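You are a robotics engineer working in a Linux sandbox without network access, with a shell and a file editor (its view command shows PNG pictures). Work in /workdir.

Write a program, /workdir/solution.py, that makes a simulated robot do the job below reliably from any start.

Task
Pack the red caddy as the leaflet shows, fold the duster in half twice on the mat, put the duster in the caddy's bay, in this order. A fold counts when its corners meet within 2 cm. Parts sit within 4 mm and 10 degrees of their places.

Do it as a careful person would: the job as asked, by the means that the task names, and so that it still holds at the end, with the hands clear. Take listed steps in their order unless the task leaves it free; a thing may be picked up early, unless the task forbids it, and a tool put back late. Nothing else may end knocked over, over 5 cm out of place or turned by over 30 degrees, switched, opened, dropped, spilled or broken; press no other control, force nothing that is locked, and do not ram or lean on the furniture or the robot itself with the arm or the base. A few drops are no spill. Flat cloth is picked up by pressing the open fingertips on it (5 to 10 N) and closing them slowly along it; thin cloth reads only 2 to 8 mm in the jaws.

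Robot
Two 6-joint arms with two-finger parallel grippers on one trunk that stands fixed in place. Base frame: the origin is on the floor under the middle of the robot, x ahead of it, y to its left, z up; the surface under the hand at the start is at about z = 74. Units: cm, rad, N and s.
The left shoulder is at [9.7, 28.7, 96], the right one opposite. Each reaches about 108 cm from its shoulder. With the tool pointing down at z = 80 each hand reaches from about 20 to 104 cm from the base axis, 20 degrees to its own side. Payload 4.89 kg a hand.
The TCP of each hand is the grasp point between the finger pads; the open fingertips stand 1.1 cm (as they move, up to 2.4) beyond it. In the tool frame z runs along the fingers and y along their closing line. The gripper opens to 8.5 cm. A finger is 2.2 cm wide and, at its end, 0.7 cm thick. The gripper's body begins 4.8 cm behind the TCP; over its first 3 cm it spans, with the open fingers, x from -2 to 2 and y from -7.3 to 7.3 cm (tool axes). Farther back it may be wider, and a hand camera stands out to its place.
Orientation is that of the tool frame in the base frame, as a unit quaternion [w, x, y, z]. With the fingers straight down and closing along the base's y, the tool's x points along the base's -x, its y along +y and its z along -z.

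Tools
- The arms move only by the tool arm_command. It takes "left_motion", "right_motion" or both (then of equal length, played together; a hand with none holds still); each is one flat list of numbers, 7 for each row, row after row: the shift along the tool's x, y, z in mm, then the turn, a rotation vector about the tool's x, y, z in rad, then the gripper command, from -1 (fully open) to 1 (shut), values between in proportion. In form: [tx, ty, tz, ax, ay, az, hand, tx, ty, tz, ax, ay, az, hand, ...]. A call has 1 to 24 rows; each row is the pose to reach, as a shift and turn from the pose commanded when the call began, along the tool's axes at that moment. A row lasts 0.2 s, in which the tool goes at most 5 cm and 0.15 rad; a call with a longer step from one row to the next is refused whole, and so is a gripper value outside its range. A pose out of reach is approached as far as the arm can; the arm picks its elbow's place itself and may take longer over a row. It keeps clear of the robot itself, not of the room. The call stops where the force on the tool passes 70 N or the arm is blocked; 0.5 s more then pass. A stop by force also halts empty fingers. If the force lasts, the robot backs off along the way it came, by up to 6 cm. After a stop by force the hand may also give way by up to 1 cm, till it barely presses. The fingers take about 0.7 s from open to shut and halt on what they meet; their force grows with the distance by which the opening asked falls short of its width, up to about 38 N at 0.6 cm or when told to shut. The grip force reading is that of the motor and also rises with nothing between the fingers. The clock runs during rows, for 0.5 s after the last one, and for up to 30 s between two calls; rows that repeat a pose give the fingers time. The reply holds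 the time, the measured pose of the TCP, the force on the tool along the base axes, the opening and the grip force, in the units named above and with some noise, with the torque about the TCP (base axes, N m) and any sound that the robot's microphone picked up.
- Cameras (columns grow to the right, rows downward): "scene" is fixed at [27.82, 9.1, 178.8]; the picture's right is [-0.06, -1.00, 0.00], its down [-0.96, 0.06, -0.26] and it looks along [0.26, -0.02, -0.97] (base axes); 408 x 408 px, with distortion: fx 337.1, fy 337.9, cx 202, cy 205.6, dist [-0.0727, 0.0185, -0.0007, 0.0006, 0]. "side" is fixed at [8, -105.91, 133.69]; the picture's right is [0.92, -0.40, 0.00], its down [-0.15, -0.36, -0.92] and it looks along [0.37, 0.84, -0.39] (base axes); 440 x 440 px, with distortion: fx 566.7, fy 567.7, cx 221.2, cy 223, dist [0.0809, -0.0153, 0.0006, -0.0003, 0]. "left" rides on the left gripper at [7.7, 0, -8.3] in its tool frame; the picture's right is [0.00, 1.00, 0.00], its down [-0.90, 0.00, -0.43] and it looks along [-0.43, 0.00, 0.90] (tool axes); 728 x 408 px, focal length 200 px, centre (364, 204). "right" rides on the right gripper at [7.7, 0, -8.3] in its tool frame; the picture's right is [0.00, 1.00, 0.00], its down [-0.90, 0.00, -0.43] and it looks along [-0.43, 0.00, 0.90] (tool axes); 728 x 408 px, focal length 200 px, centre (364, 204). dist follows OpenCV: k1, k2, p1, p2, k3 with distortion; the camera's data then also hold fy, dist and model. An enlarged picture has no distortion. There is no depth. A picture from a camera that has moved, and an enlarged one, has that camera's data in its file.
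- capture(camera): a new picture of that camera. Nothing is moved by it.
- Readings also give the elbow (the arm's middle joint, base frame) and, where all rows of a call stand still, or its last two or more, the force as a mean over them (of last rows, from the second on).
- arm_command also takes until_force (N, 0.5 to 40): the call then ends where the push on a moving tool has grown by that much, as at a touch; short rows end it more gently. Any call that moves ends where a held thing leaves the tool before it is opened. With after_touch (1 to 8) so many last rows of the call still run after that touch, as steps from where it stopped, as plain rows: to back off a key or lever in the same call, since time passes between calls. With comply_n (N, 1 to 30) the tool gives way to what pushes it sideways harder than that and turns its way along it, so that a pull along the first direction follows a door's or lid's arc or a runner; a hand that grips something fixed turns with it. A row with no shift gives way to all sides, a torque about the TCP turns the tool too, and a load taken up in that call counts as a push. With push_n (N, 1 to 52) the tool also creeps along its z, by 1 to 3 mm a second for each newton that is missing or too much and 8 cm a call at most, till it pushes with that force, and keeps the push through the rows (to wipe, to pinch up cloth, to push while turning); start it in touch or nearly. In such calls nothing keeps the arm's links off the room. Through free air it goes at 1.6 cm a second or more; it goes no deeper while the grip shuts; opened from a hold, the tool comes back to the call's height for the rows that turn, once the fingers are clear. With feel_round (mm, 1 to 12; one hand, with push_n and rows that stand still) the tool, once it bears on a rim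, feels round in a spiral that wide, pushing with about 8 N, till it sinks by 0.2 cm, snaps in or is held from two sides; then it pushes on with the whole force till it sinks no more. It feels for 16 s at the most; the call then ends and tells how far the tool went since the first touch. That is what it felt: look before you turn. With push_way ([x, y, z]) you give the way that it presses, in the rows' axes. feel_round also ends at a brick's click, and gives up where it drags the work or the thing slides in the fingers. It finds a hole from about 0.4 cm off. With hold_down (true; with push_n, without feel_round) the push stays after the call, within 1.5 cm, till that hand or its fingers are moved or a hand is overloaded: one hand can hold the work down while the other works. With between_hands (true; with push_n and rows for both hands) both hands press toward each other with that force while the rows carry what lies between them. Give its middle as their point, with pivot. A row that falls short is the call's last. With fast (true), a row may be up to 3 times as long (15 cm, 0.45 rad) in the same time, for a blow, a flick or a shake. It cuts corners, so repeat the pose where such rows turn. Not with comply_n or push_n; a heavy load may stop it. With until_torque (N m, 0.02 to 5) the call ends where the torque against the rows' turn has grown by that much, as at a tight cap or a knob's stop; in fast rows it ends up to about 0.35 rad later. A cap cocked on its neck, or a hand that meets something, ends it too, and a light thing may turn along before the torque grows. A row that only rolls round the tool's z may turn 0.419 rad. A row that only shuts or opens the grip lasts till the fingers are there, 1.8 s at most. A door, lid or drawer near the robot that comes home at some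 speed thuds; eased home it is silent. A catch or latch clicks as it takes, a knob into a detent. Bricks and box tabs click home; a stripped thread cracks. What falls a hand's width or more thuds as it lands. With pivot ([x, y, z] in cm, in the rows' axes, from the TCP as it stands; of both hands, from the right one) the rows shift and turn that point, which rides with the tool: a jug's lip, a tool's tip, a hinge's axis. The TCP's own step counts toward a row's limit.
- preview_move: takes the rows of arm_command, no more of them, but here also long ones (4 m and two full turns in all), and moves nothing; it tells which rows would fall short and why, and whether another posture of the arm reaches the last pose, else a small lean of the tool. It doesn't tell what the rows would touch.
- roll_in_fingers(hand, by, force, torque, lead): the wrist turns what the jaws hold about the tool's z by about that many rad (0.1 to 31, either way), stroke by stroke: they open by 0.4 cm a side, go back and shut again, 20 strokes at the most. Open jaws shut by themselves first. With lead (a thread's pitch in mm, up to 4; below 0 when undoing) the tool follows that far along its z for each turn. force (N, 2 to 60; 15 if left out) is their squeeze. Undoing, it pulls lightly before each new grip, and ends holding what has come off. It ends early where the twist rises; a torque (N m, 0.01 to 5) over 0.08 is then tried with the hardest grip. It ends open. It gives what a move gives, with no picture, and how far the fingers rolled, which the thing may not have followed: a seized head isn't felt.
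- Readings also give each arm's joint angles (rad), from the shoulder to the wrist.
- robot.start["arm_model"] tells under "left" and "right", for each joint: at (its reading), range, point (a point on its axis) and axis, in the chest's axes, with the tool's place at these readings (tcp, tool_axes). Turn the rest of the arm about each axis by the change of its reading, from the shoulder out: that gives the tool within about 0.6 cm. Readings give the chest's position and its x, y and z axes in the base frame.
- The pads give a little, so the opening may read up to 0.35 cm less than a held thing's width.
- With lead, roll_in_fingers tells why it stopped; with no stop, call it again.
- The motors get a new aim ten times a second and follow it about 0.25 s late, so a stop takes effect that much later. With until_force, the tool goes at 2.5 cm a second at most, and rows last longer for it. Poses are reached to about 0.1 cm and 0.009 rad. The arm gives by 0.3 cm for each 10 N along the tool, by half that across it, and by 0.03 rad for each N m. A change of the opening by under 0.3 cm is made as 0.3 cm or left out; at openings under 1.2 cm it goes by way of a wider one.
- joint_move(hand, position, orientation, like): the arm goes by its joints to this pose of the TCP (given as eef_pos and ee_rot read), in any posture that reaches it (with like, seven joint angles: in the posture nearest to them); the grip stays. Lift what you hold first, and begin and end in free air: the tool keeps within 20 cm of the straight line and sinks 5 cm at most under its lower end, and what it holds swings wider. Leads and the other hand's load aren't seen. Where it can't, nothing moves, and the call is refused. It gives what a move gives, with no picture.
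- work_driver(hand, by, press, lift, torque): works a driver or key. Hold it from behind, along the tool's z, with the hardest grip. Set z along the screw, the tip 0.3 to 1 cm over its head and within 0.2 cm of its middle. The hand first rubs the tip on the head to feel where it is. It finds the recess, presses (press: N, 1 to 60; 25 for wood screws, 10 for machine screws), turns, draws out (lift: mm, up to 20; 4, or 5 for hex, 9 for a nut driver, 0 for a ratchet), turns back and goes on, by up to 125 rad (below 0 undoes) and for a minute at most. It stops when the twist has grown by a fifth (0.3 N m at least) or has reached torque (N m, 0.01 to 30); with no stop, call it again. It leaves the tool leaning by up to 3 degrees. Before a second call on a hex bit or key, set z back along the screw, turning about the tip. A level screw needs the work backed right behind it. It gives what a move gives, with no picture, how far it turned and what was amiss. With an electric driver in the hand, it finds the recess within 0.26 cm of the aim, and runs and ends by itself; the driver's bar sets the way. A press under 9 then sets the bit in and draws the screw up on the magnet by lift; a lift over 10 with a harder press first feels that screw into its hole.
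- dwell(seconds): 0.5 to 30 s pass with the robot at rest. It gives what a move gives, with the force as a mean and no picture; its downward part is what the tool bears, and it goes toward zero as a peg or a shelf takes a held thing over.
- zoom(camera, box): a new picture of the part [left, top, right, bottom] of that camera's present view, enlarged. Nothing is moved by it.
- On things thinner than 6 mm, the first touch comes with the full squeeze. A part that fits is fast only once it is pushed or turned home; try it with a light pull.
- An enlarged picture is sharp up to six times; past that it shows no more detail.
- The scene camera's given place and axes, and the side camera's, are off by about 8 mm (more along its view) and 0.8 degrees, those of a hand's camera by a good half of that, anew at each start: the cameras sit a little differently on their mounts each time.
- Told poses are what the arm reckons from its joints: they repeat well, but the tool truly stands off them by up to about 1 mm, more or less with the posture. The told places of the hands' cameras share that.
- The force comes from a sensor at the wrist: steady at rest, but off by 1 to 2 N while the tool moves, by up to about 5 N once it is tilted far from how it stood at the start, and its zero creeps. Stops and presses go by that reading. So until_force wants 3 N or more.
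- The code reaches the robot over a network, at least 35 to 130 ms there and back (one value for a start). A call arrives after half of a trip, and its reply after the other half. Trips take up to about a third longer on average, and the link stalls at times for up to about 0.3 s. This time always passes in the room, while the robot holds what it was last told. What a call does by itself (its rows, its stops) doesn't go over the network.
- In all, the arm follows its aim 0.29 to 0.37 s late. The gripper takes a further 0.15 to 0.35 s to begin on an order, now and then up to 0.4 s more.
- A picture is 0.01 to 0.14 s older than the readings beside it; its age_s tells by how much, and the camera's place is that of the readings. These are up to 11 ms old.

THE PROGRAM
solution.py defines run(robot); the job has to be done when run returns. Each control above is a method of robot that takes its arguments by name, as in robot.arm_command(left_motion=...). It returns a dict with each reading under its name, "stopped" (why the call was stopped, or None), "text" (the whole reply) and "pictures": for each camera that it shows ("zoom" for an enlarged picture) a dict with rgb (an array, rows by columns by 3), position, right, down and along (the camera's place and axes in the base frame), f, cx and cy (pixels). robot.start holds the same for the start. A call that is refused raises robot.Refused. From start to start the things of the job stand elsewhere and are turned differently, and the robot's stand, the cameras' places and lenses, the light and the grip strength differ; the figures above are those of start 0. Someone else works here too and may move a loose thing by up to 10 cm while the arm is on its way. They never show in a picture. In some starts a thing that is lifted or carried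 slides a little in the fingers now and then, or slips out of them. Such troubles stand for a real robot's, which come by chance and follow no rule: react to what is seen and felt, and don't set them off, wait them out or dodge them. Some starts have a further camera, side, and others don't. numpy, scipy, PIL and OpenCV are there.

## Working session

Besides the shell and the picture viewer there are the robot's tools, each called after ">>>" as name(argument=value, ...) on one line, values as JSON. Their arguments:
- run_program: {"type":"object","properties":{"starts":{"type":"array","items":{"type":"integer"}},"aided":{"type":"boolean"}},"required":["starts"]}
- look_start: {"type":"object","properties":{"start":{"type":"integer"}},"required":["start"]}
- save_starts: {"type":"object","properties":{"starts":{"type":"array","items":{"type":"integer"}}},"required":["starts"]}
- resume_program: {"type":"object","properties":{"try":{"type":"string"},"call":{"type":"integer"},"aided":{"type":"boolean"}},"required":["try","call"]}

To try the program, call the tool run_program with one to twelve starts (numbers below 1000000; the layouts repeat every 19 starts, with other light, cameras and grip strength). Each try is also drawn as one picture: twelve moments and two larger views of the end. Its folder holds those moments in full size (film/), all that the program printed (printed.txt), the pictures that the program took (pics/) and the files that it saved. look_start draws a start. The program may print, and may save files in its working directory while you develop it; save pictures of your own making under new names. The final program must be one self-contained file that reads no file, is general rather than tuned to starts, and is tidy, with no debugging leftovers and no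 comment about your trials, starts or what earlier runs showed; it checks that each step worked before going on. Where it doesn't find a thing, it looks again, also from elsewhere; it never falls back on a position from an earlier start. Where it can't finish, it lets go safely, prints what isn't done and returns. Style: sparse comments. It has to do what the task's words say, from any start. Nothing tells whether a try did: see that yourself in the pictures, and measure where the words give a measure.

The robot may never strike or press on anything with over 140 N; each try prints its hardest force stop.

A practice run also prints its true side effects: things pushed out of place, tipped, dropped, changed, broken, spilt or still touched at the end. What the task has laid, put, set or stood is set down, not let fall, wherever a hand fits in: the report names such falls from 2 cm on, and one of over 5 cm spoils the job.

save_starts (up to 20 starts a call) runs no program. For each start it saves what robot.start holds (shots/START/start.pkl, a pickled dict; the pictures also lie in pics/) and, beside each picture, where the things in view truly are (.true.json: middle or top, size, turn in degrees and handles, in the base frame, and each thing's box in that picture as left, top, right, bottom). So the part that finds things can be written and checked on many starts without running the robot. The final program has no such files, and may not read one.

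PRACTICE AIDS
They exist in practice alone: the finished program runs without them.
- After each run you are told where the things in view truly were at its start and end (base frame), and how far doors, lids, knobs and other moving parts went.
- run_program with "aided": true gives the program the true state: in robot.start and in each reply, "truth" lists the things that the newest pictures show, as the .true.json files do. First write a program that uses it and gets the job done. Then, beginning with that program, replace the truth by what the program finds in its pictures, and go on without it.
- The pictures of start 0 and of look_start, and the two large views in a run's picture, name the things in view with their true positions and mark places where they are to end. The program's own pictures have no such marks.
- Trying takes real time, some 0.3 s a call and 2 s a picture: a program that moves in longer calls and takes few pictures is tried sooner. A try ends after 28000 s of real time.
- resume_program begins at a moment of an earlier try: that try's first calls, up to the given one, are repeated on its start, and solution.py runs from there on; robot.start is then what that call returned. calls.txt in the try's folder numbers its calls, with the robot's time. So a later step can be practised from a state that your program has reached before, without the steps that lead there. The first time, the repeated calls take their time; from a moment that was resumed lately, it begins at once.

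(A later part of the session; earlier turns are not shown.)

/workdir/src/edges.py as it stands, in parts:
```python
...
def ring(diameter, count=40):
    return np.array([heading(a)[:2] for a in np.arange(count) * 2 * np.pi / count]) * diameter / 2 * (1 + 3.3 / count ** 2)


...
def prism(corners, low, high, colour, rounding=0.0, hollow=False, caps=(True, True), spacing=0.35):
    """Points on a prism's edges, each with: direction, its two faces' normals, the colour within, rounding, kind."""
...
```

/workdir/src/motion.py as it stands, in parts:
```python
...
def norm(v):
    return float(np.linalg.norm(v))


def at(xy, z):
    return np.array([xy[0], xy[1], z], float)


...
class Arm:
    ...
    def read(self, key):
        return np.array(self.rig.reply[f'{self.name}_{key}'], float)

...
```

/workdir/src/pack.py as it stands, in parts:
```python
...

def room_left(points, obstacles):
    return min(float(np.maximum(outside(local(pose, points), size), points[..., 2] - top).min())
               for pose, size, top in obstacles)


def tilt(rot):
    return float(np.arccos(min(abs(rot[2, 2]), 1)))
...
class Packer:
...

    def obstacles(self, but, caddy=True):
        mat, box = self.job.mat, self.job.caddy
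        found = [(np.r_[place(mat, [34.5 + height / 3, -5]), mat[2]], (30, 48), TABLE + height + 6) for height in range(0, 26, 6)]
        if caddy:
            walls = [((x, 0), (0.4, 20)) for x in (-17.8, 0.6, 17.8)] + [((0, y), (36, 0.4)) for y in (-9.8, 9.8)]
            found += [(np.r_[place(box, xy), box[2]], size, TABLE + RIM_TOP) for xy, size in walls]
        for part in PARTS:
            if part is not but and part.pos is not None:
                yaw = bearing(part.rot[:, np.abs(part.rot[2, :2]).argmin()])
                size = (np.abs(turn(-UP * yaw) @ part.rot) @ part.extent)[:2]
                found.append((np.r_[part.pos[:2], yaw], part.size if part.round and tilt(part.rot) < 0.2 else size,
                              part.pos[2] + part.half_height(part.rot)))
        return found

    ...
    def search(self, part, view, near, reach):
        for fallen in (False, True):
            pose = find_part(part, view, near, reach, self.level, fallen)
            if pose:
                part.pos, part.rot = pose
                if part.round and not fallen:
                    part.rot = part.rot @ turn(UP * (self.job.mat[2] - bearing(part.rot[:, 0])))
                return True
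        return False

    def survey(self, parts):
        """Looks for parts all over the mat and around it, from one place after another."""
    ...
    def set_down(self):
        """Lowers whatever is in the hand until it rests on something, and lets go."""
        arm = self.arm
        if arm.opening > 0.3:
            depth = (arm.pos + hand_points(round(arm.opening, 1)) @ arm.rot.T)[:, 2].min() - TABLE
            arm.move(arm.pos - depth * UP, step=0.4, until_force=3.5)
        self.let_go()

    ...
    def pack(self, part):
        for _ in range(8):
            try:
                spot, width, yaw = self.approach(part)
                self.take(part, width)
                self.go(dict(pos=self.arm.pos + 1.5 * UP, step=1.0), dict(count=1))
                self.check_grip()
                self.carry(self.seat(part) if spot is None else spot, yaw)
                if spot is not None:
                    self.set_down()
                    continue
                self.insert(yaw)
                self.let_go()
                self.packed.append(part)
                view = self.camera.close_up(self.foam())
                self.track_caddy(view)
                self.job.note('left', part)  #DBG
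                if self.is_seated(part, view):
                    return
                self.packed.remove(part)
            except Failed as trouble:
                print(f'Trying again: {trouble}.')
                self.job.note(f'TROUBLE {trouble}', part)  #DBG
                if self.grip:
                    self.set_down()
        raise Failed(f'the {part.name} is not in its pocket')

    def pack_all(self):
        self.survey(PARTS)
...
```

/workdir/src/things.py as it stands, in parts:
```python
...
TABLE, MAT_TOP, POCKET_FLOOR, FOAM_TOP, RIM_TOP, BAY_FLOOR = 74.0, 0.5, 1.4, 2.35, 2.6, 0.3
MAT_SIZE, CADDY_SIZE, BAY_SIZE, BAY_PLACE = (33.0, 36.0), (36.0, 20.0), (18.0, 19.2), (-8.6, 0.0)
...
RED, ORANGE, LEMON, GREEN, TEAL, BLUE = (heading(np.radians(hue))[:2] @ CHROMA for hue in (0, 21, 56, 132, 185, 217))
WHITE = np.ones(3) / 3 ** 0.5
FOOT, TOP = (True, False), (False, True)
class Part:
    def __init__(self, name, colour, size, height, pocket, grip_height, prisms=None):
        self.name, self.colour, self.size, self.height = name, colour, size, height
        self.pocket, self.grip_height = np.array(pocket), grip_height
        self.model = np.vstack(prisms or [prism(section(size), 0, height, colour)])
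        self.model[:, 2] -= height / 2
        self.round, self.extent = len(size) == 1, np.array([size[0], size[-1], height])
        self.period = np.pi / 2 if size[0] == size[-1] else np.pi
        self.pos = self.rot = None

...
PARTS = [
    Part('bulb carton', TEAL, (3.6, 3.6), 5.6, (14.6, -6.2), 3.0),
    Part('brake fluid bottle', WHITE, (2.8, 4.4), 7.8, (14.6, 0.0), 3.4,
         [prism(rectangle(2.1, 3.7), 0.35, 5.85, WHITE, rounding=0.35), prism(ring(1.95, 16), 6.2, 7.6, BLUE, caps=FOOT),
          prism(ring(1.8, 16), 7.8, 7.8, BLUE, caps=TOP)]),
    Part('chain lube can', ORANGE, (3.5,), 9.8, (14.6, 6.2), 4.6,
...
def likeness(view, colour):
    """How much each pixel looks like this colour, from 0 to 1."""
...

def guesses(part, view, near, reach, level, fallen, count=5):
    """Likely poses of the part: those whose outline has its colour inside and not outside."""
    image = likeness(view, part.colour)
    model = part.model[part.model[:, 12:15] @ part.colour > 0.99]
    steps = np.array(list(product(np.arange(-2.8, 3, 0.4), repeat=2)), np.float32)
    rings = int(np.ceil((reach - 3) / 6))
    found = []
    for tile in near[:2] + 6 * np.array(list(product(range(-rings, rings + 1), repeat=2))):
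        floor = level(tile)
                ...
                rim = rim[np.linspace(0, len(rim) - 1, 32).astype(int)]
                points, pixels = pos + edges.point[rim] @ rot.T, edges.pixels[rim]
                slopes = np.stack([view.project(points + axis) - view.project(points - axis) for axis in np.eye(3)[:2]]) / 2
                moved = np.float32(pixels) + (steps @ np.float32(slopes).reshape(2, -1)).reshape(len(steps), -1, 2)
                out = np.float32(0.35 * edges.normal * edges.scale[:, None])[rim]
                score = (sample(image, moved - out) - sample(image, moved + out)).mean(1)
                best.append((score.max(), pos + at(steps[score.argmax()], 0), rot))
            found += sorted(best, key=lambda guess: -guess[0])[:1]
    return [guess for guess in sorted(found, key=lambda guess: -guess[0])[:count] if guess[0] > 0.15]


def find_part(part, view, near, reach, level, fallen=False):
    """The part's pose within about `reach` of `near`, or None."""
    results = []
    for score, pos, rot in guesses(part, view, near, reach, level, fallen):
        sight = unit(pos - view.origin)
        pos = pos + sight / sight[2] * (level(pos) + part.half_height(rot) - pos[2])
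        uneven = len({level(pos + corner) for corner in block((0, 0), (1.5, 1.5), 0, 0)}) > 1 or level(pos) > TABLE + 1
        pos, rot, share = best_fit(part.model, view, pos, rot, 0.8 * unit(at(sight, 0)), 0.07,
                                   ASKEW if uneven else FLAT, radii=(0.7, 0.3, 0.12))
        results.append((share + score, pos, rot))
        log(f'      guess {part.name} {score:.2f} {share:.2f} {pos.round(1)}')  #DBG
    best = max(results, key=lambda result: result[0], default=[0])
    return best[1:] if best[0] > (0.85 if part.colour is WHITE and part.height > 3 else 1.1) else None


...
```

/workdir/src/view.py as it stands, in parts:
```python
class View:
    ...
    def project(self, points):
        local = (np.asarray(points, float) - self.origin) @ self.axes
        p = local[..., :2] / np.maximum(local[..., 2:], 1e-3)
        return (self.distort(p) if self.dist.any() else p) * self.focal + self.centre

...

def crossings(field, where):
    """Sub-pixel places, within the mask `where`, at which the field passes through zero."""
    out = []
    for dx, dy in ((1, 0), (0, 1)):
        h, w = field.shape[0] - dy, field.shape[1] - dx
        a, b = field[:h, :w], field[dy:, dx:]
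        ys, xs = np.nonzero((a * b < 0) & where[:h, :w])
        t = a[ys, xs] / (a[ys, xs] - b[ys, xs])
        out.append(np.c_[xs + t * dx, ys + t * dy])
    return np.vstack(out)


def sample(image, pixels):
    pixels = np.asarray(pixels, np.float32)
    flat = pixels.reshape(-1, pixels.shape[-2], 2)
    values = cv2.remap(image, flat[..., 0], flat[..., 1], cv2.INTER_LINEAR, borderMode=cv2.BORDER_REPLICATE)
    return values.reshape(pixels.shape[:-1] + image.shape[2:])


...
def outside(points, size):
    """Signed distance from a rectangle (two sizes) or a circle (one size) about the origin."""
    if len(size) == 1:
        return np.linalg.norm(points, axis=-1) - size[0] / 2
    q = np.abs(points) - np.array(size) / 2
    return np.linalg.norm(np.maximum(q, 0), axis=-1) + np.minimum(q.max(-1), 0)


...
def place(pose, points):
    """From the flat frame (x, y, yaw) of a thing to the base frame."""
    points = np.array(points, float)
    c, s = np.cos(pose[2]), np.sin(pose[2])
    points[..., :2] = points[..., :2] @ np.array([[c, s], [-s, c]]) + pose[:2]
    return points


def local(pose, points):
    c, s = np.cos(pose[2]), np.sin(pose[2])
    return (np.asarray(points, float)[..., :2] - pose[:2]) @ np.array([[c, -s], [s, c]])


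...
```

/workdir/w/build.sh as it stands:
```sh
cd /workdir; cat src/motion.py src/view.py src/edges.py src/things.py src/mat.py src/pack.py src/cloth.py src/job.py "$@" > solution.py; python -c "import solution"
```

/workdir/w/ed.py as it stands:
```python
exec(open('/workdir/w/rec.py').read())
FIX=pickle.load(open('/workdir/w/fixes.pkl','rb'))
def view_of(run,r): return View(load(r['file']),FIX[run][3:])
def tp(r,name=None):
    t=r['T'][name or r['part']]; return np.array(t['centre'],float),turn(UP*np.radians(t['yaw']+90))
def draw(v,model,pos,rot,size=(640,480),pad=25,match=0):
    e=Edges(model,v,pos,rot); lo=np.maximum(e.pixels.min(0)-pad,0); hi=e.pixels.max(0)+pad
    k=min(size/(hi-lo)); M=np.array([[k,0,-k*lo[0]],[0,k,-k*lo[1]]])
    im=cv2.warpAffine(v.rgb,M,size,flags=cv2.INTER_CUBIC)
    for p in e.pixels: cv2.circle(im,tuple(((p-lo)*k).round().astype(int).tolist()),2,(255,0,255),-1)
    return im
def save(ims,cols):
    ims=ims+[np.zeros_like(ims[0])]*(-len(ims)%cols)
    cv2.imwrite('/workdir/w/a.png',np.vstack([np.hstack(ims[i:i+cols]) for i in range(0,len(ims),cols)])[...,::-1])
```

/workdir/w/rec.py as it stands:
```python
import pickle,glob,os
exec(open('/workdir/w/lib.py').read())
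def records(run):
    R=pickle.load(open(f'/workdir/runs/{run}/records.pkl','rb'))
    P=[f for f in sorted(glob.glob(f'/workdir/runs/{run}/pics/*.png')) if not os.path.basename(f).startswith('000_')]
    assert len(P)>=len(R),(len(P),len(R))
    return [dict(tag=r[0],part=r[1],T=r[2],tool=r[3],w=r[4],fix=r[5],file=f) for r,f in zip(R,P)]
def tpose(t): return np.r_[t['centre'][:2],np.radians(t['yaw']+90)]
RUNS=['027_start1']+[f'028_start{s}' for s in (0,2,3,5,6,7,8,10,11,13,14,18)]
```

```bash
cd /workdir; grep "guess brake" runs/031_start9/log.txt | head; python - <<'E'
p='src/pack.py'; s=open(p).read()
def rep(a,b):
    global s
    assert s.count(a)==1,(s.count(a),a)
    s=s.replace(a,b)
rep("""    def obstacles(self, but, caddy=True):
        mat, box = self.job.mat, self.job.caddy
        found = [(np.r_[place(mat, [34.5 + height / 3, -5]), mat[2]], (30, 48), TABLE + height + 6) for height in range(0, 26, 6)]
""","""    def leaflet(self):
        mat = self.job.mat
        return [(np.r_[place(mat, [34.5 + height / 3, -5]), mat[2]], (30, 48), TABLE + height + 6) for height in range(0, 26, 6)]

    def obstacles(self, but, caddy=True):
        box, found = self.job.caddy, self.leaflet()
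""")
rep("""            pose = find_part(part, view, near, reach, self.level, fallen)
""","""            pose = find_part(part, view, near, reach, self.level, self.leaflet(), fallen)
""")
rep("""def room_left(points, obstacles):
    return min(float(np.maximum(outside(local(pose, points), size), points[..., 2] - top).min())
               for pose, size, top in obstacles)


""","")
rep("""                if self.grip:
                    self.set_down()
""","""                if self.grip:
                    self.set_down()
                else:
                    self.survey([part])
""")
open(p,'w').write(s)
p='src/view.py'; s=open(p).read()
s+='''

def room_left(points, obstacles):
    return min(float(np.maximum(outside(local(pose, points), size), points[..., 2] - top).min())
               for pose, size, top in obstacles)
'''
a=s.index("def crossings"); b=s.index("def sample")
print('crossings' in open('src/cloth.py').read())
open(p,'w').write(s)
p='src/things.py'; s=open(p).read()
rep("def guesses(part, view, near, reach, level, fallen, count=5):","def guesses(part, view, near, reach, level, fallen):")
rep("""    return [guess for guess in sorted(found, key=lambda guess: -guess[0])[:count] if guess[0] > 0.15]
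""","""    return sorted((guess for guess in found if guess[0] > 0.15), key=lambda guess: -guess[0])
""")
rep("""def find_part(part, view, near, reach, level, fallen=False):""","""def find_part(part, view, near, reach, level, occupied, fallen):""")
rep("""    for score, pos, rot in guesses(part, view, near, reach, level, fallen):
""","""    for score, pos, rot in [g for g in guesses(part, view, near, reach, level, fallen) if room_left(g[1], occupied) > 0][:5]:
""")
rep("""        results.append((share + score, pos, rot))
""","""        if part.cap is not None:
            score = min(2 * score, sample(likeness(view, part.cap), view.project([pos + rot[:, 2] * (part.height / 2 - 0.6)]))[0])
        results.append((share + score, pos, rot))
""")
rep("best[0] > (0.85 if part.colour is WHITE and part.height > 3 else 1.1)","best[0] > 1.15")
rep("grip_height, prisms=None):","grip_height, prisms=None, cap=None):")
rep("self.pocket, self.grip_height = np.array(pocket), grip_height","self.pocket, self.grip_height, self.cap = np.array(pocket), grip_height, cap")
rep("prism(ring(1.8, 16), 7.8, 7.8, BLUE, caps=TOP)]),","prism(ring(1.8, 16), 7.8, 7.8, BLUE, caps=TOP)], cap=BLUE),")
open(p,'w').write(s)
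E
cat > w/t19.py <<'E'
exec(open('/workdir/w/ed.py').read())
stats={p.name:[] for p in PARTS}
for run in RUNS:
    R=records(run); c0=tpose(R[2]['T']['breakdown caddy']); bias=at(FIX[run][:3]-c0,0); mat=tpose(R[5]['T']['patch tin'])
    occ=[(np.r_[place(mat, [34.5, -5]), mat[2]], (30, 48), TABLE + 12)]
    level=lambda x: 74+(0.5 if outside(local(mat,x),MAT_SIZE)<0 else 0)
    for r in R:
      if r['tag']!=sys.argv[1]: continue
      v=view_of(run,r)
      for p in PARTS:
        if p.name not in r['T'] or (r['tag']=='hover' and r['part']!=p.name): continue
        t=r['T'][p.name]
        if t['tilt']>2 or abs(t['centre'][2]-74.5-p.height/2)>0.2: continue
        pos,rot=tp(r,p.name);  LOG.clear()
        f=find_part(p,v,*((mat,26) if r['tag']=='survey' else (pos,3)),level,occ,False)
        sc=sorted([[float(x) for x in l[0][len(p.name)+12:].split()[:2]] for l in LOG]+[[0,0]]*2,key=sum)
        if f is None: print('miss',run,p.name,sc[-1]); continue
        e=norm(f[0]-pos-bias); stats[p.name].append([e,*sc[-1],sum(sc[-2])])
        if e>0.4: print(run,r['file'][-12:],p.name,round(e,2),sc[-2:])
for k,s in stats.items(): s=np.array(s); print(f'{k:20s}',len(s),np.median(s,0).round(2),s[:,0].max().round(2),s[:,1:3].min(0),s[:,3].max())
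E
python w/t19.py survey; python w/t19.py hover
```

```text
      guess brake fluid bottle 0.75 0.69 [99.7  3.2 77.9]
      guess brake fluid bottle 0.71 0.71 [90.6 13.9 77.9]
      guess brake fluid bottle 0.63 0.67 [90.6 13.9 77.9]
      guess brake fluid bottle 0.60 0.71 [90.6 13.9 77.9]
      guess brake fluid bottle 0.59 0.68 [101.3 -31.4  80.3]
False
bulb carton          13 [0.09 0.88 0.92 0.99] 0.17 [0.78 0.81] 1.45
brake fluid bottle   13 [0.08 0.83 0.73 0.26] 0.14 [0.72 0.57] 0.27
chain lube can       13 [0.04 0.99 0.8  0.94] 0.1 [0.96 0.76] 1.37
tape roll            13 [0.07 0.99 0.97 0.84] 0.13 [0.93 0.93] 1.0
fuse carton          13 [0.05 0.97 0.99 0.85] 0.11 [0.93 0.85] 1.33
patch tin            13 [0.03 0.99 0.86 0.66] 0.14 [0.89 0.74] 0.79
box spanner          13 [0.06 0.87 0.84 1.02] 0.17 [0.85 0.63] 1.14
spark plug carton    13 [0.08 0.99 0.82 1.03] 0.15 [0.82 0.67] 1.1600000000000001
bulb carton          17 [0.04 0.89 0.88 0.  ] 0.08 [0.62 0.79] 0.0
brake fluid bottle   16 [0.04 1.   0.93 0.  ] 0.11 [0.99 0.61] 0.0
chain lube can       13 [0.03 0.98 0.98 0.  ] 0.07 [0.91 0.97] 0.0
tape roll            14 [0.09 1.   1.   0.  ] 0.14 [1.   0.97] 0.0
fuse carton          13 [0.04 0.79 1.   0.  ] 0.09 [0.75 0.94] 0.0
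patch tin            13 [0.05 1.   0.96 0.  ] 0.1 [1.   0.94] 0.0
box spanner          16 [0.05 0.87 0.99 0.  ] 0.09 [0.84 0.99] 0.0
spark plug carton    18 [0.05 0.99 1.   0.  ] 0.08 [0.87 0.99] 0.0
```

```bash
cd /workdir; sed -i 's/best\[0\] > 1.15/best[0] > 1.25/' src/things.py; python - <<'E'
p='/workdir/src/view.py'; s=open(p).read()
a=s.index("def crossings"); b=s.index("def sample")
open(p,'w').write(s[:a]+s[b:])
E
sh w/build.sh
```

```text
(no output)
```

>>> run_program(starts=[9,4,12,15,16,17,22,27,29,30], aided=true)

```text
start 9: the program ran to its end; ended at 418 s after 284 calls; force stops 0; side effects: none; picture: runs/032_start9/film.png
truly, at the start (base frame, cm): breakdown caddy middle [101.9, -31.6, 75.3], turned -43.0 degrees; chain lube can middle [95.1, -8.8, 79.4], turned -45.0 degrees; brake fluid bottle middle [79.5, 6.7, 78.4], turned -45.0 degrees; bulb carton middle [87.3, -1.1, 77.3], turned -45.0 degrees; patch tin middle [79.9, -8.5, 75.7], turned -45.0 degrees; fuse carton middle [80.6, -23.3, 75.6], turned -45.0 degrees; tape roll middle [72.1, -0.7, 75.4], turned -45.0 degrees; spark plug carton middle [87.7, -16.3, 75.6], turned -45.0 degrees; box spanner middle [69.3, -12.0, 75.5], turned -45.0 degrees; duster middle [65.4, 25.5, 75.8], its own corners [[56.1, 24.4, 76.3], [64.1, 23.5, 74.1], [67.5, 18.3, 74.7], [62.7, 35.4, 74.0]], 28% lying open; mat top [79.9, -8.5, 74.5], turned -45.0 degrees; caddy's bay top [96.0, -37.9, 74.3], turned -43.0 degrees; rubber mat middle [79.9, -8.5, 74.2], turned -45.0 degrees
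truly, at the end (base frame, cm): breakdown caddy middle [101.2, -31.4, 75.3], turned -42.0 degrees; chain lube can middle [106.5, -16.5, 80.3], turned -42.0 degrees; brake fluid bottle middle [111.0, -20.6, 79.3], turned -42.0 degrees; bulb carton middle [115.6, -24.8, 78.2], turned -42.0 degrees; patch tin middle [102.5, -20.9, 76.6], turned -42.0 degrees; fuse carton middle [107.3, -25.1, 76.5], turned -43.0 degrees; tape roll middle [111.7, -29.1, 76.3], turned -42.0 degrees; spark plug carton middle [99.8, -25.9, 76.5], turned -42.0 degrees; box spanner middle [106.9, -32.3, 76.4], turned -42.0 degrees; duster middle [65.4, 25.5, 75.8], its own corners [[56.1, 24.4, 76.3], [64.1, 23.5, 74.1], [67.5, 18.3, 74.7], [62.7, 35.4, 74.0]], 28% lying open; mat top [79.9, -8.5, 74.5], turned -45.0 degrees; caddy's bay top [95.5, -37.7, 74.3], turned -42.0 degrees; rubber mat middle [79.9, -8.5, 74.2], turned -45.0 degrees
Trying again: the bulb carton has turned in the fingers.
Trying again: the bulb carton could not be approached.

start 4: the program ran to its end; ended at 284 s after 194 calls; force stops 0; side effects: none; picture: runs/032_start4/film.png
truly, at the start (base frame, cm): breakdown caddy middle [94.8, -37.3, 75.3], turned -41.0 degrees; chain lube can middle [88.0, -15.9, 79.4], turned -45.0 degrees; brake fluid bottle middle [72.5, -0.4, 78.4], turned -45.0 degrees; bulb carton middle [80.3, -8.1, 77.3], turned -45.0 degrees; patch tin middle [72.8, -15.6, 75.7], turned -45.0 degrees; fuse carton middle [73.5, -30.4, 75.6], turned -45.0 degrees; tape roll middle [65.1, -7.8, 75.4], turned -45.0 degrees; spark plug carton middle [80.6, -23.3, 75.6], turned -45.0 degrees; box spanner middle [62.2, -19.1, 75.5], turned -45.0 degrees; duster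 middle [57.4, 15.4, 75.8], its own corners [[49.0, 14.5, 76.1], [55.9, 13.0, 74.1], [56.9, 7.4, 74.1], [58.7, 25.1, 74.1]], 25% lying open; mat top [72.8, -15.6, 74.5], turned -45.0 degrees; caddy's bay top [89.1, -43.8, 74.3], turned -41.0 degrees; rubber mat middle [72.8, -15.6, 74.2], turned -45.0 degrees; leaflet middle [99.3, 0.5, 87.3], turned -46.0 degrees
truly, at the end (base frame, cm): breakdown caddy middle [95.0, -37.3, 75.3], turned -41.0 degrees; chain lube can middle [99.9, -22.3, 80.3], turned -40.0 degrees; brake fluid bottle middle [104.6, -26.3, 79.3], turned -41.0 degrees; bulb carton middle [109.3, -30.4, 78.2], turned -40.0 degrees; patch tin middle [96.0, -26.9, 76.6], turned -43.0 degrees; fuse carton middle [100.8, -30.9, 76.5], turned -41.0 degrees; tape roll middle [105.3, -35.0, 76.3], turned -47.0 degrees; spark plug carton middle [93.4, -32.0, 76.5], turned -41.0 degrees; box spanner middle [100.6, -38.3, 76.4], turned -41.0 degrees; duster middle [57.4, 15.4, 75.8], its own corners [[49.0, 14.5, 76.1], [55.9, 13.0, 74.1], [56.9, 7.4, 74.1], [58.7, 25.1, 74.1]], 25% lying open; mat top [72.8, -15.6, 74.5], turned -45.0 degrees; caddy's bay top [89.4, -43.9, 74.3], turned -41.0 degrees; rubber mat middle [72.8, -15.6, 74.2], turned -45.0 degrees; leaflet middle [99.3, 0.5, 87.3], turned -46.0 degrees
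Trying again: a move was stopped (stopped in row 10 (right hand): the held thing left the tool; the commanded pose is now the measured one).
Trying again: no way to take the box spanner.

start 12: the program ran to its end; ended at 244 s after 177 calls; force stops 0; side effects: none; picture: runs/032_start12/film.png
truly, at the start (base frame, cm): breakdown caddy middle [61.5, -28.5, 75.3], turned -90.0 degrees; chain lube can middle [71.0, -8.5, 79.4], turned -90.0 degrees; brake fluid bottle middle [71.0, 13.5, 78.4], turned -90.0 degrees; bulb carton middle [71.0, 2.5, 77.3], turned -90.0 degrees; patch tin middle [60.5, 2.5, 75.7], turned -90.0 degrees; fuse carton middle [50.5, -8.5, 75.6], turned -90.0 degrees; tape roll middle [60.5, 13.5, 75.4], turned -90.0 degrees; spark plug carton middle [60.5, -8.5, 75.6], turned -90.0 degrees; box spanner middle [50.5, 7.5, 75.5], turned -90.0 degrees; duster middle [68.4, 32.7, 76.0], its own corners [[61.1, 38.5, 76.4], [66.5, 33.4, 74.1], [64.0, 27.6, 74.1], [74.8, 40.3, 74.1]], 25% lying open; mat top [60.5, 2.5, 74.5], turned -90.0 degrees; caddy's bay top [52.9, -28.5, 74.3], turned -90.0 degrees; rubber mat middle [60.5, 2.5, 74.2], turned -90.0 degrees
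truly, at the end (base frame, cm): breakdown caddy middle [61.5, -28.5, 75.3], turned -90.0 degrees; chain lube can middle [76.0, -22.3, 80.3], turned -90.0 degrees; brake fluid bottle middle [76.1, -28.6, 79.3], turned -90.0 degrees; bulb carton middle [76.1, -34.8, 78.2], turned -90.0 degrees; patch tin middle [70.2, -22.5, 76.6], turned -90.0 degrees; fuse carton middle [70.1, -28.8, 76.5], turned -90.0 degrees; tape roll middle [70.1, -34.8, 76.3], turned -91.0 degrees; spark plug carton middle [64.4, -23.8, 76.5], turned -90.0 degrees; box spanner middle [64.5, -33.3, 76.4], turned -90.0 degrees; duster middle [68.4, 32.7, 76.0], its own corners [[61.1, 38.5, 76.4], [66.5, 33.4, 74.1], [64.0, 27.6, 74.1], [74.8, 40.3, 74.1]], 25% lying open; mat top [60.5, 2.5, 74.5], turned -90.0 degrees; caddy's bay top [52.9, -28.5, 74.3], turned -90.0 degrees; leaflet middle [91.5, -4.5, 87.3], turned -88.0 degrees; rubber mat middle [60.5, 2.5, 74.2], turned -90.0 degrees
Trying again: the brake fluid bottle was not gripped squarely.

start 15: the program ran to its end; ended at 298 s after 227 calls; force stops 0; side effects: none; picture: runs/032_start15/film.png
truly, at the start (base frame, cm): breakdown caddy middle [76.5, -33.5, 75.3], turned -90.0 degrees; chain lube can middle [84.2, -14.3, 79.4], turned -91.0 degrees; brake fluid bottle middle [84.6, 7.7, 78.4], turned -91.0 degrees; bulb carton middle [84.4, -3.3, 77.3], turned -91.0 degrees; patch tin middle [73.9, -3.1, 75.7], turned -91.0 degrees; fuse carton middle [63.7, -14.0, 75.6], turned -91.0 degrees; tape roll middle [74.1, 7.9, 75.4], turned -91.0 degrees; spark plug carton middle [73.7, -14.1, 75.6], turned -91.0 degrees; box spanner middle [64.0, 2.0, 75.5], turned -91.0 degrees; duster middle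 [92.2, 29.2, 75.9], its own corners [[85.7, 37.6, 76.6], [89.5, 28.8, 74.1], [88.2, 23.4, 74.1], [97.1, 37.8, 74.1]], 27% lying open; mat top [73.9, -3.1, 74.5], turned -91.0 degrees; caddy's bay top [67.9, -33.5, 74.3], turned -90.0 degrees; rubber mat middle [73.9, -3.1, 74.2], turned -91.0 degrees
truly, at the end (base frame, cm): breakdown caddy middle [76.5, -33.5, 75.3], turned -90.0 degrees; chain lube can middle [91.1, -27.2, 80.3], turned -93.0 degrees; brake fluid bottle middle [91.2, -33.4, 79.3], turned -90.0 degrees; bulb carton middle [91.1, -39.6, 78.2], turned -90.0 degrees; patch tin middle [85.1, -27.3, 76.6], turned -90.0 degrees; fuse carton middle [85.1, -33.8, 76.5], turned -90.0 degrees; tape roll middle [85.2, -39.6, 76.3], turned -90.0 degrees; spark plug carton middle [79.4, -28.7, 76.5], turned -90.0 degrees; box spanner middle [79.4, -38.2, 76.4], turned -90.0 degrees; duster middle [92.2, 29.2, 75.9], its own corners [[85.7, 37.6, 76.6], [89.5, 28.8, 74.1], [88.2, 23.4, 74.1], [97.1, 37.8, 74.1]], 27% lying open; mat top [73.9, -3.1, 74.5], turned -91.0 degrees; caddy's bay top [67.9, -33.5, 74.3], turned -90.0 degrees; leaflet middle [106.5, -7.3, 87.3], turned -91.0 degrees; rubber mat middle [73.9, -3.1, 74.2], turned -91.0 degrees

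start 16: the program ran to its end; ended at 222 s after 163 calls; force stops 0; side effects: none; picture: runs/032_start16/film.png
truly, at the start (base frame, cm): breakdown caddy middle [61.3, -28.7, 75.3], turned -89.0 degrees; chain lube can middle [71.0, -8.5, 79.4], turned -90.0 degrees; brake fluid bottle middle [71.0, 13.5, 78.4], turned -90.0 degrees; bulb carton middle [71.0, 2.5, 77.3], turned -90.0 degrees; patch tin middle [60.5, 2.5, 75.7], turned -90.0 degrees; fuse carton middle [50.5, -8.5, 75.6], turned -90.0 degrees; tape roll middle [60.5, 13.5, 75.4], turned -90.0 degrees; spark plug carton middle [60.5, -8.5, 75.6], turned -90.0 degrees; box spanner middle [50.5, 7.5, 75.5], turned -90.0 degrees; duster middle [79.4, 33.5, 75.9], its own corners [[70.7, 35.2, 75.9], [77.1, 34.2, 74.1], [76.8, 27.7, 76.3], [83.7, 44.7, 74.1]], 29% lying open; mat top [60.5, 2.5, 74.5], turned -90.0 degrees; caddy's bay top [52.7, -28.8, 74.3], turned -89.0 degrees; rubber mat middle [60.5, 2.5, 74.2], turned -90.0 degrees
truly, at the end (base frame, cm): breakdown caddy middle [61.3, -28.7, 75.3], turned -89.0 degrees; chain lube can middle [75.8, -22.4, 80.3], turned -90.0 degrees; brake fluid bottle middle [75.9, -28.6, 79.3], turned -89.0 degrees; bulb carton middle [75.9, -34.8, 78.2], turned -89.0 degrees; patch tin middle [69.8, -22.6, 76.6], turned -90.0 degrees; fuse carton middle [69.9, -28.9, 76.5], turned -90.0 degrees; tape roll middle [69.9, -34.9, 76.3], turned -90.0 degrees; spark plug carton middle [64.2, -24.0, 76.5], turned -89.0 degrees; box spanner middle [64.3, -33.4, 76.4], turned -89.0 degrees; duster middle [79.4, 33.5, 75.9], its own corners [[70.7, 35.2, 75.9], [77.1, 34.2, 74.1], [76.8, 27.7, 76.3], [83.7, 44.7, 74.1]], 29%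 lying open; mat top [60.5, 2.5, 74.5], turned -90.0 degrees; caddy's bay top [52.7, -28.8, 74.3], turned -89.0 degrees; leaflet middle [91.7, -2.6, 87.3], turned -88.0 degrees; rubber mat middle [60.5, 2.5, 74.2], turned -90.0 degrees

start 17: the program ran to its end; ended at 253 s after 173 calls; force stops 0; side effects: none; picture: runs/032_start17/film.png
truly, at the start (base frame, cm): breakdown caddy middle [70.4, -34.8, 75.3], turned -85.0 degrees; chain lube can middle [81.0, -13.5, 79.4], turned -90.0 degrees; brake fluid bottle middle [81.0, 8.5, 78.4], turned -90.0 degrees; bulb carton middle [81.0, -2.5, 77.3], turned -90.0 degrees; patch tin middle [70.5, -2.5, 75.7], turned -90.0 degrees; fuse carton middle [60.5, -13.5, 75.6], turned -90.0 degrees; tape roll middle [70.5, 8.5, 75.4], turned -90.0 degrees; spark plug carton middle [70.5, -13.5, 75.6], turned -90.0 degrees; box spanner middle [60.5, 2.5, 75.5], turned -90.0 degrees; duster middle [86.6, 29.7, 75.9], its own corners [[81.5, 40.1, 74.3], [84.6, 30.6, 74.1], [82.0, 24.4, 76.6], [90.9, 39.0, 74.1]], 30% lying open; mat top [70.5, -2.5, 74.5], turned -90.0 degrees; caddy's bay top [61.9, -35.5, 74.3], turned -85.0 degrees; rubber mat middle [70.5, -2.5, 74.2], turned -90.0 degrees
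truly, at the end (base frame, cm): breakdown caddy middle [70.4, -34.8, 75.3], turned -85.0 degrees; chain lube can middle [84.4, -27.3, 80.3], turned -85.0 degrees; brake fluid bottle middle [85.0, -33.5, 79.3], turned -85.0 degrees; bulb carton middle [85.5, -39.7, 78.2], turned -85.0 degrees; patch tin middle [78.5, -28.0, 76.6], turned -91.0 degrees; fuse carton middle [79.1, -34.3, 76.5], turned -84.0 degrees; tape roll middle [79.5, -40.2, 76.3], turned -86.0 degrees; spark plug carton middle [73.0, -29.9, 76.5], turned -85.0 degrees; box spanner middle [73.9, -39.3, 76.4], turned -84.0 degrees; duster middle [86.6, 29.7, 75.9], its own corners [[81.5, 40.1, 74.3], [84.6, 30.6, 74.1], [82.0, 24.4, 76.6], [90.9, 39.0, 74.1]], 30% lying open; mat top [70.5, -2.5, 74.5], turned -90.0 degrees; caddy's bay top [61.9, -35.5, 74.3], turned -85.0 degrees; leaflet middle [101.8, -9.0, 87.3], turned -91.0 degrees; rubber mat middle [70.5, -2.5, 74.2], turned -90.0 degrees

start 22: the program ran to its end; ended at 224 s after 158 calls; force stops 0; side effects: none; picture: runs/032_start22/film.png
truly, at the start (base frame, cm): breakdown caddy middle [70.0, -34.3, 75.3], turned -86.0 degrees; chain lube can middle [81.0, -13.5, 79.4], turned -90.0 degrees; brake fluid bottle middle [81.0, 8.5, 78.4], turned -90.0 degrees; bulb carton middle [81.0, -2.5, 77.3], turned -90.0 degrees; patch tin middle [70.5, -2.5, 75.7], turned -90.0 degrees; fuse carton middle [60.5, -13.5, 75.6], turned -90.0 degrees; tape roll middle [70.5, 8.5, 75.4], turned -90.0 degrees; spark plug carton middle [70.5, -13.5, 75.6], turned -90.0 degrees; box spanner middle [60.5, 2.5, 75.5], turned -90.0 degrees; duster middle [78.6, 28.3, 75.8], its own corners [[70.7, 33.3, 76.7], [76.2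, 28.5, 74.2], [73.7, 23.4, 74.6], [85.8, 36.0, 74.1]], 27% lying open; mat top [70.5, -2.5, 74.5], turned -90.0 degrees; caddy's bay top [61.4, -34.9, 74.3], turned -86.0 degrees; rubber mat middle [70.5, -2.5, 74.2], turned -90.0 degrees
truly, at the end (base frame, cm): breakdown caddy middle [70.0, -34.3, 75.3], turned -86.0 degrees; chain lube can middle [84.1, -27.1, 80.3], turned -86.0 degrees; brake fluid bottle middle [84.6, -33.3, 79.3], turned -86.0 degrees; bulb carton middle [85.0, -39.5, 78.2], turned -86.0 degrees; patch tin middle [78.2, -27.7, 76.6], turned -86.0 degrees; fuse carton middle [78.6, -33.9, 76.5], turned -86.0 degrees; tape roll middle [79.1, -40.0, 76.3], turned -87.0 degrees; spark plug carton middle [72.6, -29.4, 76.5], turned -86.0 degrees; box spanner middle [73.3, -38.8, 76.4], turned -86.0 degrees; duster middle [78.6, 28.3, 75.8], its own corners [[70.7, 33.3, 76.7], [76.2, 28.5, 74.2], [73.7, 23.4, 74.6], [85.8, 36.0, 74.1]], 27% lying open; mat top [70.5, -2.5, 74.5], turned -90.0 degrees; caddy's bay top [61.4, -34.9, 74.3], turned -86.0 degrees; leaflet middle [101.6, -10.4, 87.3], turned -95.0 degrees; rubber mat middle [70.5, -2.5, 74.2], turned -90.0 degrees

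start 27: the program ran to its end; ended at 282 s after 193 calls; force stops 0; side effects: none; picture: runs/032_start27/film.png
truly, at the start (base frame, cm): breakdown caddy middle [59.8, -34.3, 75.3], turned -90.0 degrees; chain lube can middle [71.0, -13.5, 79.4], turned -90.0 degrees; brake fluid bottle middle [71.0, 8.5, 78.4], turned -90.0 degrees; bulb carton middle [71.0, -2.5, 77.3], turned -90.0 degrees; patch tin middle [60.5, -2.5, 75.7], turned -90.0 degrees; fuse carton middle [50.5, -13.5, 75.6], turned -90.0 degrees; tape roll middle [60.5, 8.5, 75.4], turned -90.0 degrees; spark plug carton middle [60.5, -13.5, 75.6], turned -90.0 degrees; box spanner middle [50.5, 2.5, 75.5], turned -90.0 degrees; duster middle [70.9, 31.8, 76.0], its own corners [[62.8, 33.5, 76.2], [68.0, 30.8, 74.1], [69.2, 24.9, 74.7], [73.6, 41.0, 73.9]], 24% lying open; mat top [60.5, -2.5, 74.5], turned -90.0 degrees; caddy's bay top [51.2, -34.3, 74.3], turned -90.0 degrees; leaflet middle [90.9, -7.8, 87.3], turned -89.0 degrees; rubber mat middle [60.5, -2.5, 74.2], turned -90.0 degrees
truly, at the end (base frame, cm): breakdown caddy middle [59.8, -34.3, 75.3], turned -90.0 degrees; chain lube can middle [74.3, -28.1, 80.3], turned -90.0 degrees; brake fluid bottle middle [74.4, -34.2, 79.3], turned -90.0 degrees; bulb carton middle [74.3, -40.4, 78.2], turned -90.0 degrees; patch tin middle [68.5, -28.1, 76.6], turned -90.0 degrees; fuse carton middle [68.4, -34.4, 76.5], turned -90.0 degrees; tape roll middle [68.5, -40.4, 76.3], turned -90.0 degrees; spark plug carton middle [62.8, -29.6, 76.5], turned -90.0 degrees; box spanner middle [62.8, -39.1, 76.4], turned -90.0 degrees; duster middle [70.9, 31.8, 76.0], its own corners [[62.8, 33.5, 76.2], [68.0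, 30.8, 74.1], [69.2, 24.9, 74.7], [73.6, 41.0, 73.9]], 24% lying open; mat top [60.5, -2.5, 74.5], turned -90.0 degrees; caddy's bay top [51.2, -34.3, 74.3], turned -90.0 degrees; leaflet middle [90.9, -7.8, 87.3], turned -89.0 degrees; rubber mat middle [60.5, -2.5, 74.2], turned -90.0 degrees
Trying again: the brake fluid bottle was not gripped squarely.
Trying again: a move was stopped (stopped in row 1 (right hand): the held thing left the tool; the commanded pose is now the measured one).

start 29: the program ran to its end; ended at 245 s after 177 calls; force stops 0; side effects: none; picture: runs/032_start29/film.png
truly, at the start (base frame, cm): breakdown caddy middle [65.7, -28.6, 75.3], turned -88.0 degrees; chain lube can middle [76.0, -8.5, 79.4], turned -90.0 degrees; brake fluid bottle middle [76.0, 13.5, 78.4], turned -90.0 degrees; bulb carton middle [76.0, 2.5, 77.3], turned -90.0 degrees; patch tin middle [65.5, 2.5, 75.7], turned -90.0 degrees; fuse carton middle [55.5, -8.5, 75.6], turned -90.0 degrees; tape roll middle [65.5, 13.5, 75.4], turned -90.0 degrees; spark plug carton middle [65.5, -8.5, 75.6], turned -90.0 degrees; box spanner middle [55.5, 7.5, 75.5], turned -90.0 degrees; duster middle [80.2, 34.2, 76.0], its own corners [[75.9, 44.9, 74.1], [78.5, 35.0, 74.1], [76.0, 28.8, 74.3], [84.8, 44.1, 74.1]], 29% lying open; mat top [65.5, 2.5, 74.5], turned -90.0 degrees; caddy's bay top [57.1, -28.9, 74.3], turned -88.0 degrees; rubber mat middle [65.5, 2.5, 74.2], turned -90.0 degrees; leaflet middle [95.5, -3.0, 87.3], turned -90.0 degrees
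truly, at the end (base frame, cm): breakdown caddy middle [65.7, -28.6, 75.3], turned -88.0 degrees; chain lube can middle [80.0, -21.9, 80.3], turned -88.0 degrees; brake fluid bottle middle [80.2, -28.1, 79.3], turned -88.0 degrees; bulb carton middle [80.4, -34.3, 78.2], turned -88.0 degrees; patch tin middle [74.1, -22.1, 76.6], turned -88.0 degrees; fuse carton middle [74.2, -28.4, 76.5], turned -88.0 degrees; tape roll middle [74.6, -34.5, 76.3], turned -88.0 degrees; spark plug carton middle [68.5, -23.7, 76.5], turned -88.0 degrees; box spanner middle [68.7, -33.3, 76.4], turned -88.0 degrees; duster middle [80.2, 34.2, 76.0], its own corners [[75.9, 44.9, 74.1], [78.5, 35.0, 74.1], [76.0, 28.8, 74.3], [84.8, 44.1, 74.1]], 29% lying open; mat top [65.5, 2.5, 74.5], turned -90.0 degrees; caddy's bay top [57.1, -28.9, 74.3], turned -88.0 degrees; leaflet middle [95.5, -3.0, 87.3], turned -90.0 degrees; rubber mat middle [65.5, 2.5, 74.2], turned -90.0 degrees

start 30: the program ran to its end; ended at 236 s after 168 calls; force stops 0; side effects: none; picture: runs/032_start30/film.png
truly, at the start (base frame, cm): breakdown caddy middle [59.5, -23.7, 75.3], turned -92.0 degrees; chain lube can middle [69.9, -3.7, 79.4], turned -90.0 degrees; brake fluid bottle middle [69.8, 18.3, 78.4], turned -90.0 degrees; bulb carton middle [69.8, 7.3, 77.3], turned -90.0 degrees; patch tin middle [59.3, 7.3, 75.7], turned -90.0 degrees; fuse carton middle [49.4, -3.7, 75.6], turned -90.0 degrees; tape roll middle [59.3, 18.3, 75.4], turned -90.0 degrees; spark plug carton middle [59.4, -3.7, 75.6], turned -90.0 degrees; box spanner middle [49.3, 12.3, 75.5], turned -90.0 degrees; duster middle [75.3, 39.5, 76.0], its own corners [[68.7, 46.4, 75.6], [72.9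, 40.0, 74.1], [71.0, 34.5, 74.4], [81.7, 48.0, 74.1]], 28% lying open; mat top [59.3, 7.3, 74.5], turned -90.0 degrees; caddy's bay top [50.9, -23.4, 74.3], turned -92.0 degrees; rubber mat middle [59.3, 7.3, 74.2], turned -90.0 degrees; leaflet middle [89.5, 0.7, 87.3], turned -90.0 degrees
truly, at the end (base frame, cm): breakdown caddy middle [59.5, -23.7, 75.3], turned -92.0 degrees; chain lube can middle [74.3, -18.1, 80.3], turned -92.0 degrees; brake fluid bottle middle [74.1, -24.3, 79.3], turned -92.0 degrees; bulb carton middle [73.9, -30.5, 78.2], turned -92.0 degrees; patch tin middle [68.4, -18.0, 76.6], turned -89.0 degrees; fuse carton middle [68.1, -24.2, 76.5], turned -92.0 degrees; tape roll middle [67.8, -30.2, 76.3], turned -92.0 degrees; spark plug carton middle [62.7, -19.1, 76.5], turned -92.0 degrees; box spanner middle [62.2, -28.6, 76.4], turned -92.0 degrees; duster middle [75.3, 39.5, 76.0], its own corners [[68.7, 46.4, 75.6], [72.9, 40.0, 74.1], [71.0, 34.5, 74.4], [81.7, 48.0, 74.1]], 28% lying open; mat top [59.3, 7.3, 74.5], turned -90.0 degrees; caddy's bay top [50.9, -23.4, 74.3], turned -92.0 degrees; leaflet middle [89.5, 0.7, 87.3], turned -90.0 degrees; rubber mat middle [59.3, 7.3, 74.2], turned -90.0 degrees
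```

```bash
cd /workdir; for s in 9 4; do echo == $s; grep -v -e guess -e "caddy \[" runs/032_start$s/log.txt | grep -B4 -A5 TROUBLE | cut -c1-130| head -42; done; for s in 9 4 12 15 16 17 22 27 29 30; do echo -n "$s: "; grep touch runs/032_start$s/log.txt | awk '{printf "%s ", substr($1,1,2)}'; echo; done
```

```text
== 9
   route 0 2
   grip [-0.    0.    0.01] tip -0.000 0.89
bulb car touch -0.15 F [ 0.1 -1.7  4.3] M [0.14 0.15 0.15] t 72.6 w 3.51 lean 0.75 [106.21 -35.42  80.33] [-0.11 -0.18 -2.13] -42.
   grip [-0.    0.    0.54] tip 0.000 0.34
bulb car TROUBLE the bulb carton has turned in the fingers t 72.6 w 3.51 lean 0.75 [106.34 -35.38  78.18] [-0.24 -0.22  0.02] -42.
bulb car hover t 87.2 w 0.0 lean 0.28 [106.81 -35.76  77.46] [-0.71  0.16  0.74] -42.0 0
bulb car down 0.15 t 92.6 w 6.44 lean 0.75 [106.97 -35.88  77.46] [-0.87  0.28  0.74] -42.0 0
bulb car hover t 99.8 w 6.44 lean 0.90 [106.24 -35.56  79.53] [-0.14 -0.04 -1.33] -42.0 0
bulb car hover t 105.6 w 6.44 lean 0.75 [106.33 -35.38  78.07] [-0.23 -0.22  0.13] -42.0 0
bulb car down 0.36 t 109.8 w 6.44 lean 0.75 [106.34 -35.41  78.07] [-0.24 -0.19  0.13] -42.0 0
--
bulb car hover t 120.9 w 6.44 lean 0.75 [106.37 -35.32  78.1 ] [-0.27 -0.28  0.1 ] -42.0 0
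bulb car down 0.45 t 125.8 w 6.44 lean 0.75 [106.33 -35.37  78.1 ] [-0.23 -0.23  0.1 ] -42.0 0
bulb car hover t 128.9 w 6.44 lean 0.75 [106.32 -35.37  78.1 ] [-0.22 -0.23  0.1 ] -42.0 0
bulb car down 0.45 t 133.1 w 6.44 lean 0.75 [106.31 -35.39  78.1 ] [-0.21 -0.21  0.1 ] -42.0 0
bulb car TROUBLE the bulb carton could not be approached t 134.5 w 6.44 lean 0.75 [106.31 -35.39  78.1 ] [-0.21 -0.21  0.1 ] -42.0
bulb car hover t 144.2 w 6.44 lean 0.75 [106.35 -35.36  78.11] [-0.25 -0.24  0.09] -42.0 0
bulb car down 0.48 t 148.5 w 6.44 lean 0.75 [106.33 -35.34  78.11] [-0.23 -0.26  0.09] -42.0 0
bulb car hover t 151.6 w 6.44 lean 0.75 [106.36 -35.35  78.09] [-0.26 -0.25  0.11] -42.0 0
bulb car down 0.44 t 155.9 w 6.44 lean 0.75 [106.35 -35.38  78.09] [-0.25 -0.22  0.11] -42.0 0
bulb car hover t 158.9 w 6.44 lean 0.75 [106.4  -35.3   78.06] [-0.3  -0.3   0.14] -42.0 0
== 4
box span hover t 198.0 w 5.19 lean 0.00 [ 62.22 -19.12  75.5 ] [-0.02  0.02  0.  ] -45.0 0
box span down 1.00 t 201.5 w 5.19 lean 0.00 [ 62.24 -19.13  75.5 ] [-0.04  0.03  0.  ] -45.0 0
   grip [-0.   -0.05 -0.01] tip 0.004 1.00
   route 0 0
box span TROUBLE a move was stopped (stopped in row 10 (right hand): the held thing left the tool; the commanded pose is now the m
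box span hover t 211.7 w 5.07 lean 0.00 [ 69.91 -24.21  75.65] [-0.41 -0.09 -0.15] -43.0 0
box span TROUBLE no way to take the box spanner t 211.7 w 5.07 lean 0.00 [ 69.91 -24.21  75.65] [-0.41 -0.09 -0.15] -43.0 0
box span hover t 220.4 w 5.13 lean 0.00 [ 69.45 -24.35  75.5 ] [0.05 0.05 0.  ] -43.0 0
box span down 1.00 t 223.9 w 5.13 lean 0.00 [ 69.46 -24.33  75.5 ] [0.04 0.03 0.  ] -43.0 0
   grip [-0.   -0.07  0.05] tip 0.003 1.00
   route 0 0
   grip [ 0.   -0.06 -0.05] tip 0.001 0.88
9: bu bu bu br ch ta fu pa bo sp 
4: bu br ch ta fu pa bo sp 
12: bu bu br ch ta fu pa bo sp sp 
15: bu br ch ta fu fu fu fu fu fu pa bo sp sp sp sp sp 
16: bu br ch ta fu fu pa bo sp 
17: bu br br ch ta ta fu fu pa bo sp 
22: bu br ch ta fu pa bo sp 
27: bu br ch ta fu pa bo sp 
29: bu br br ch ta fu fu pa bo sp sp sp 
30: bu br ch ta fu pa bo sp sp sp 
```

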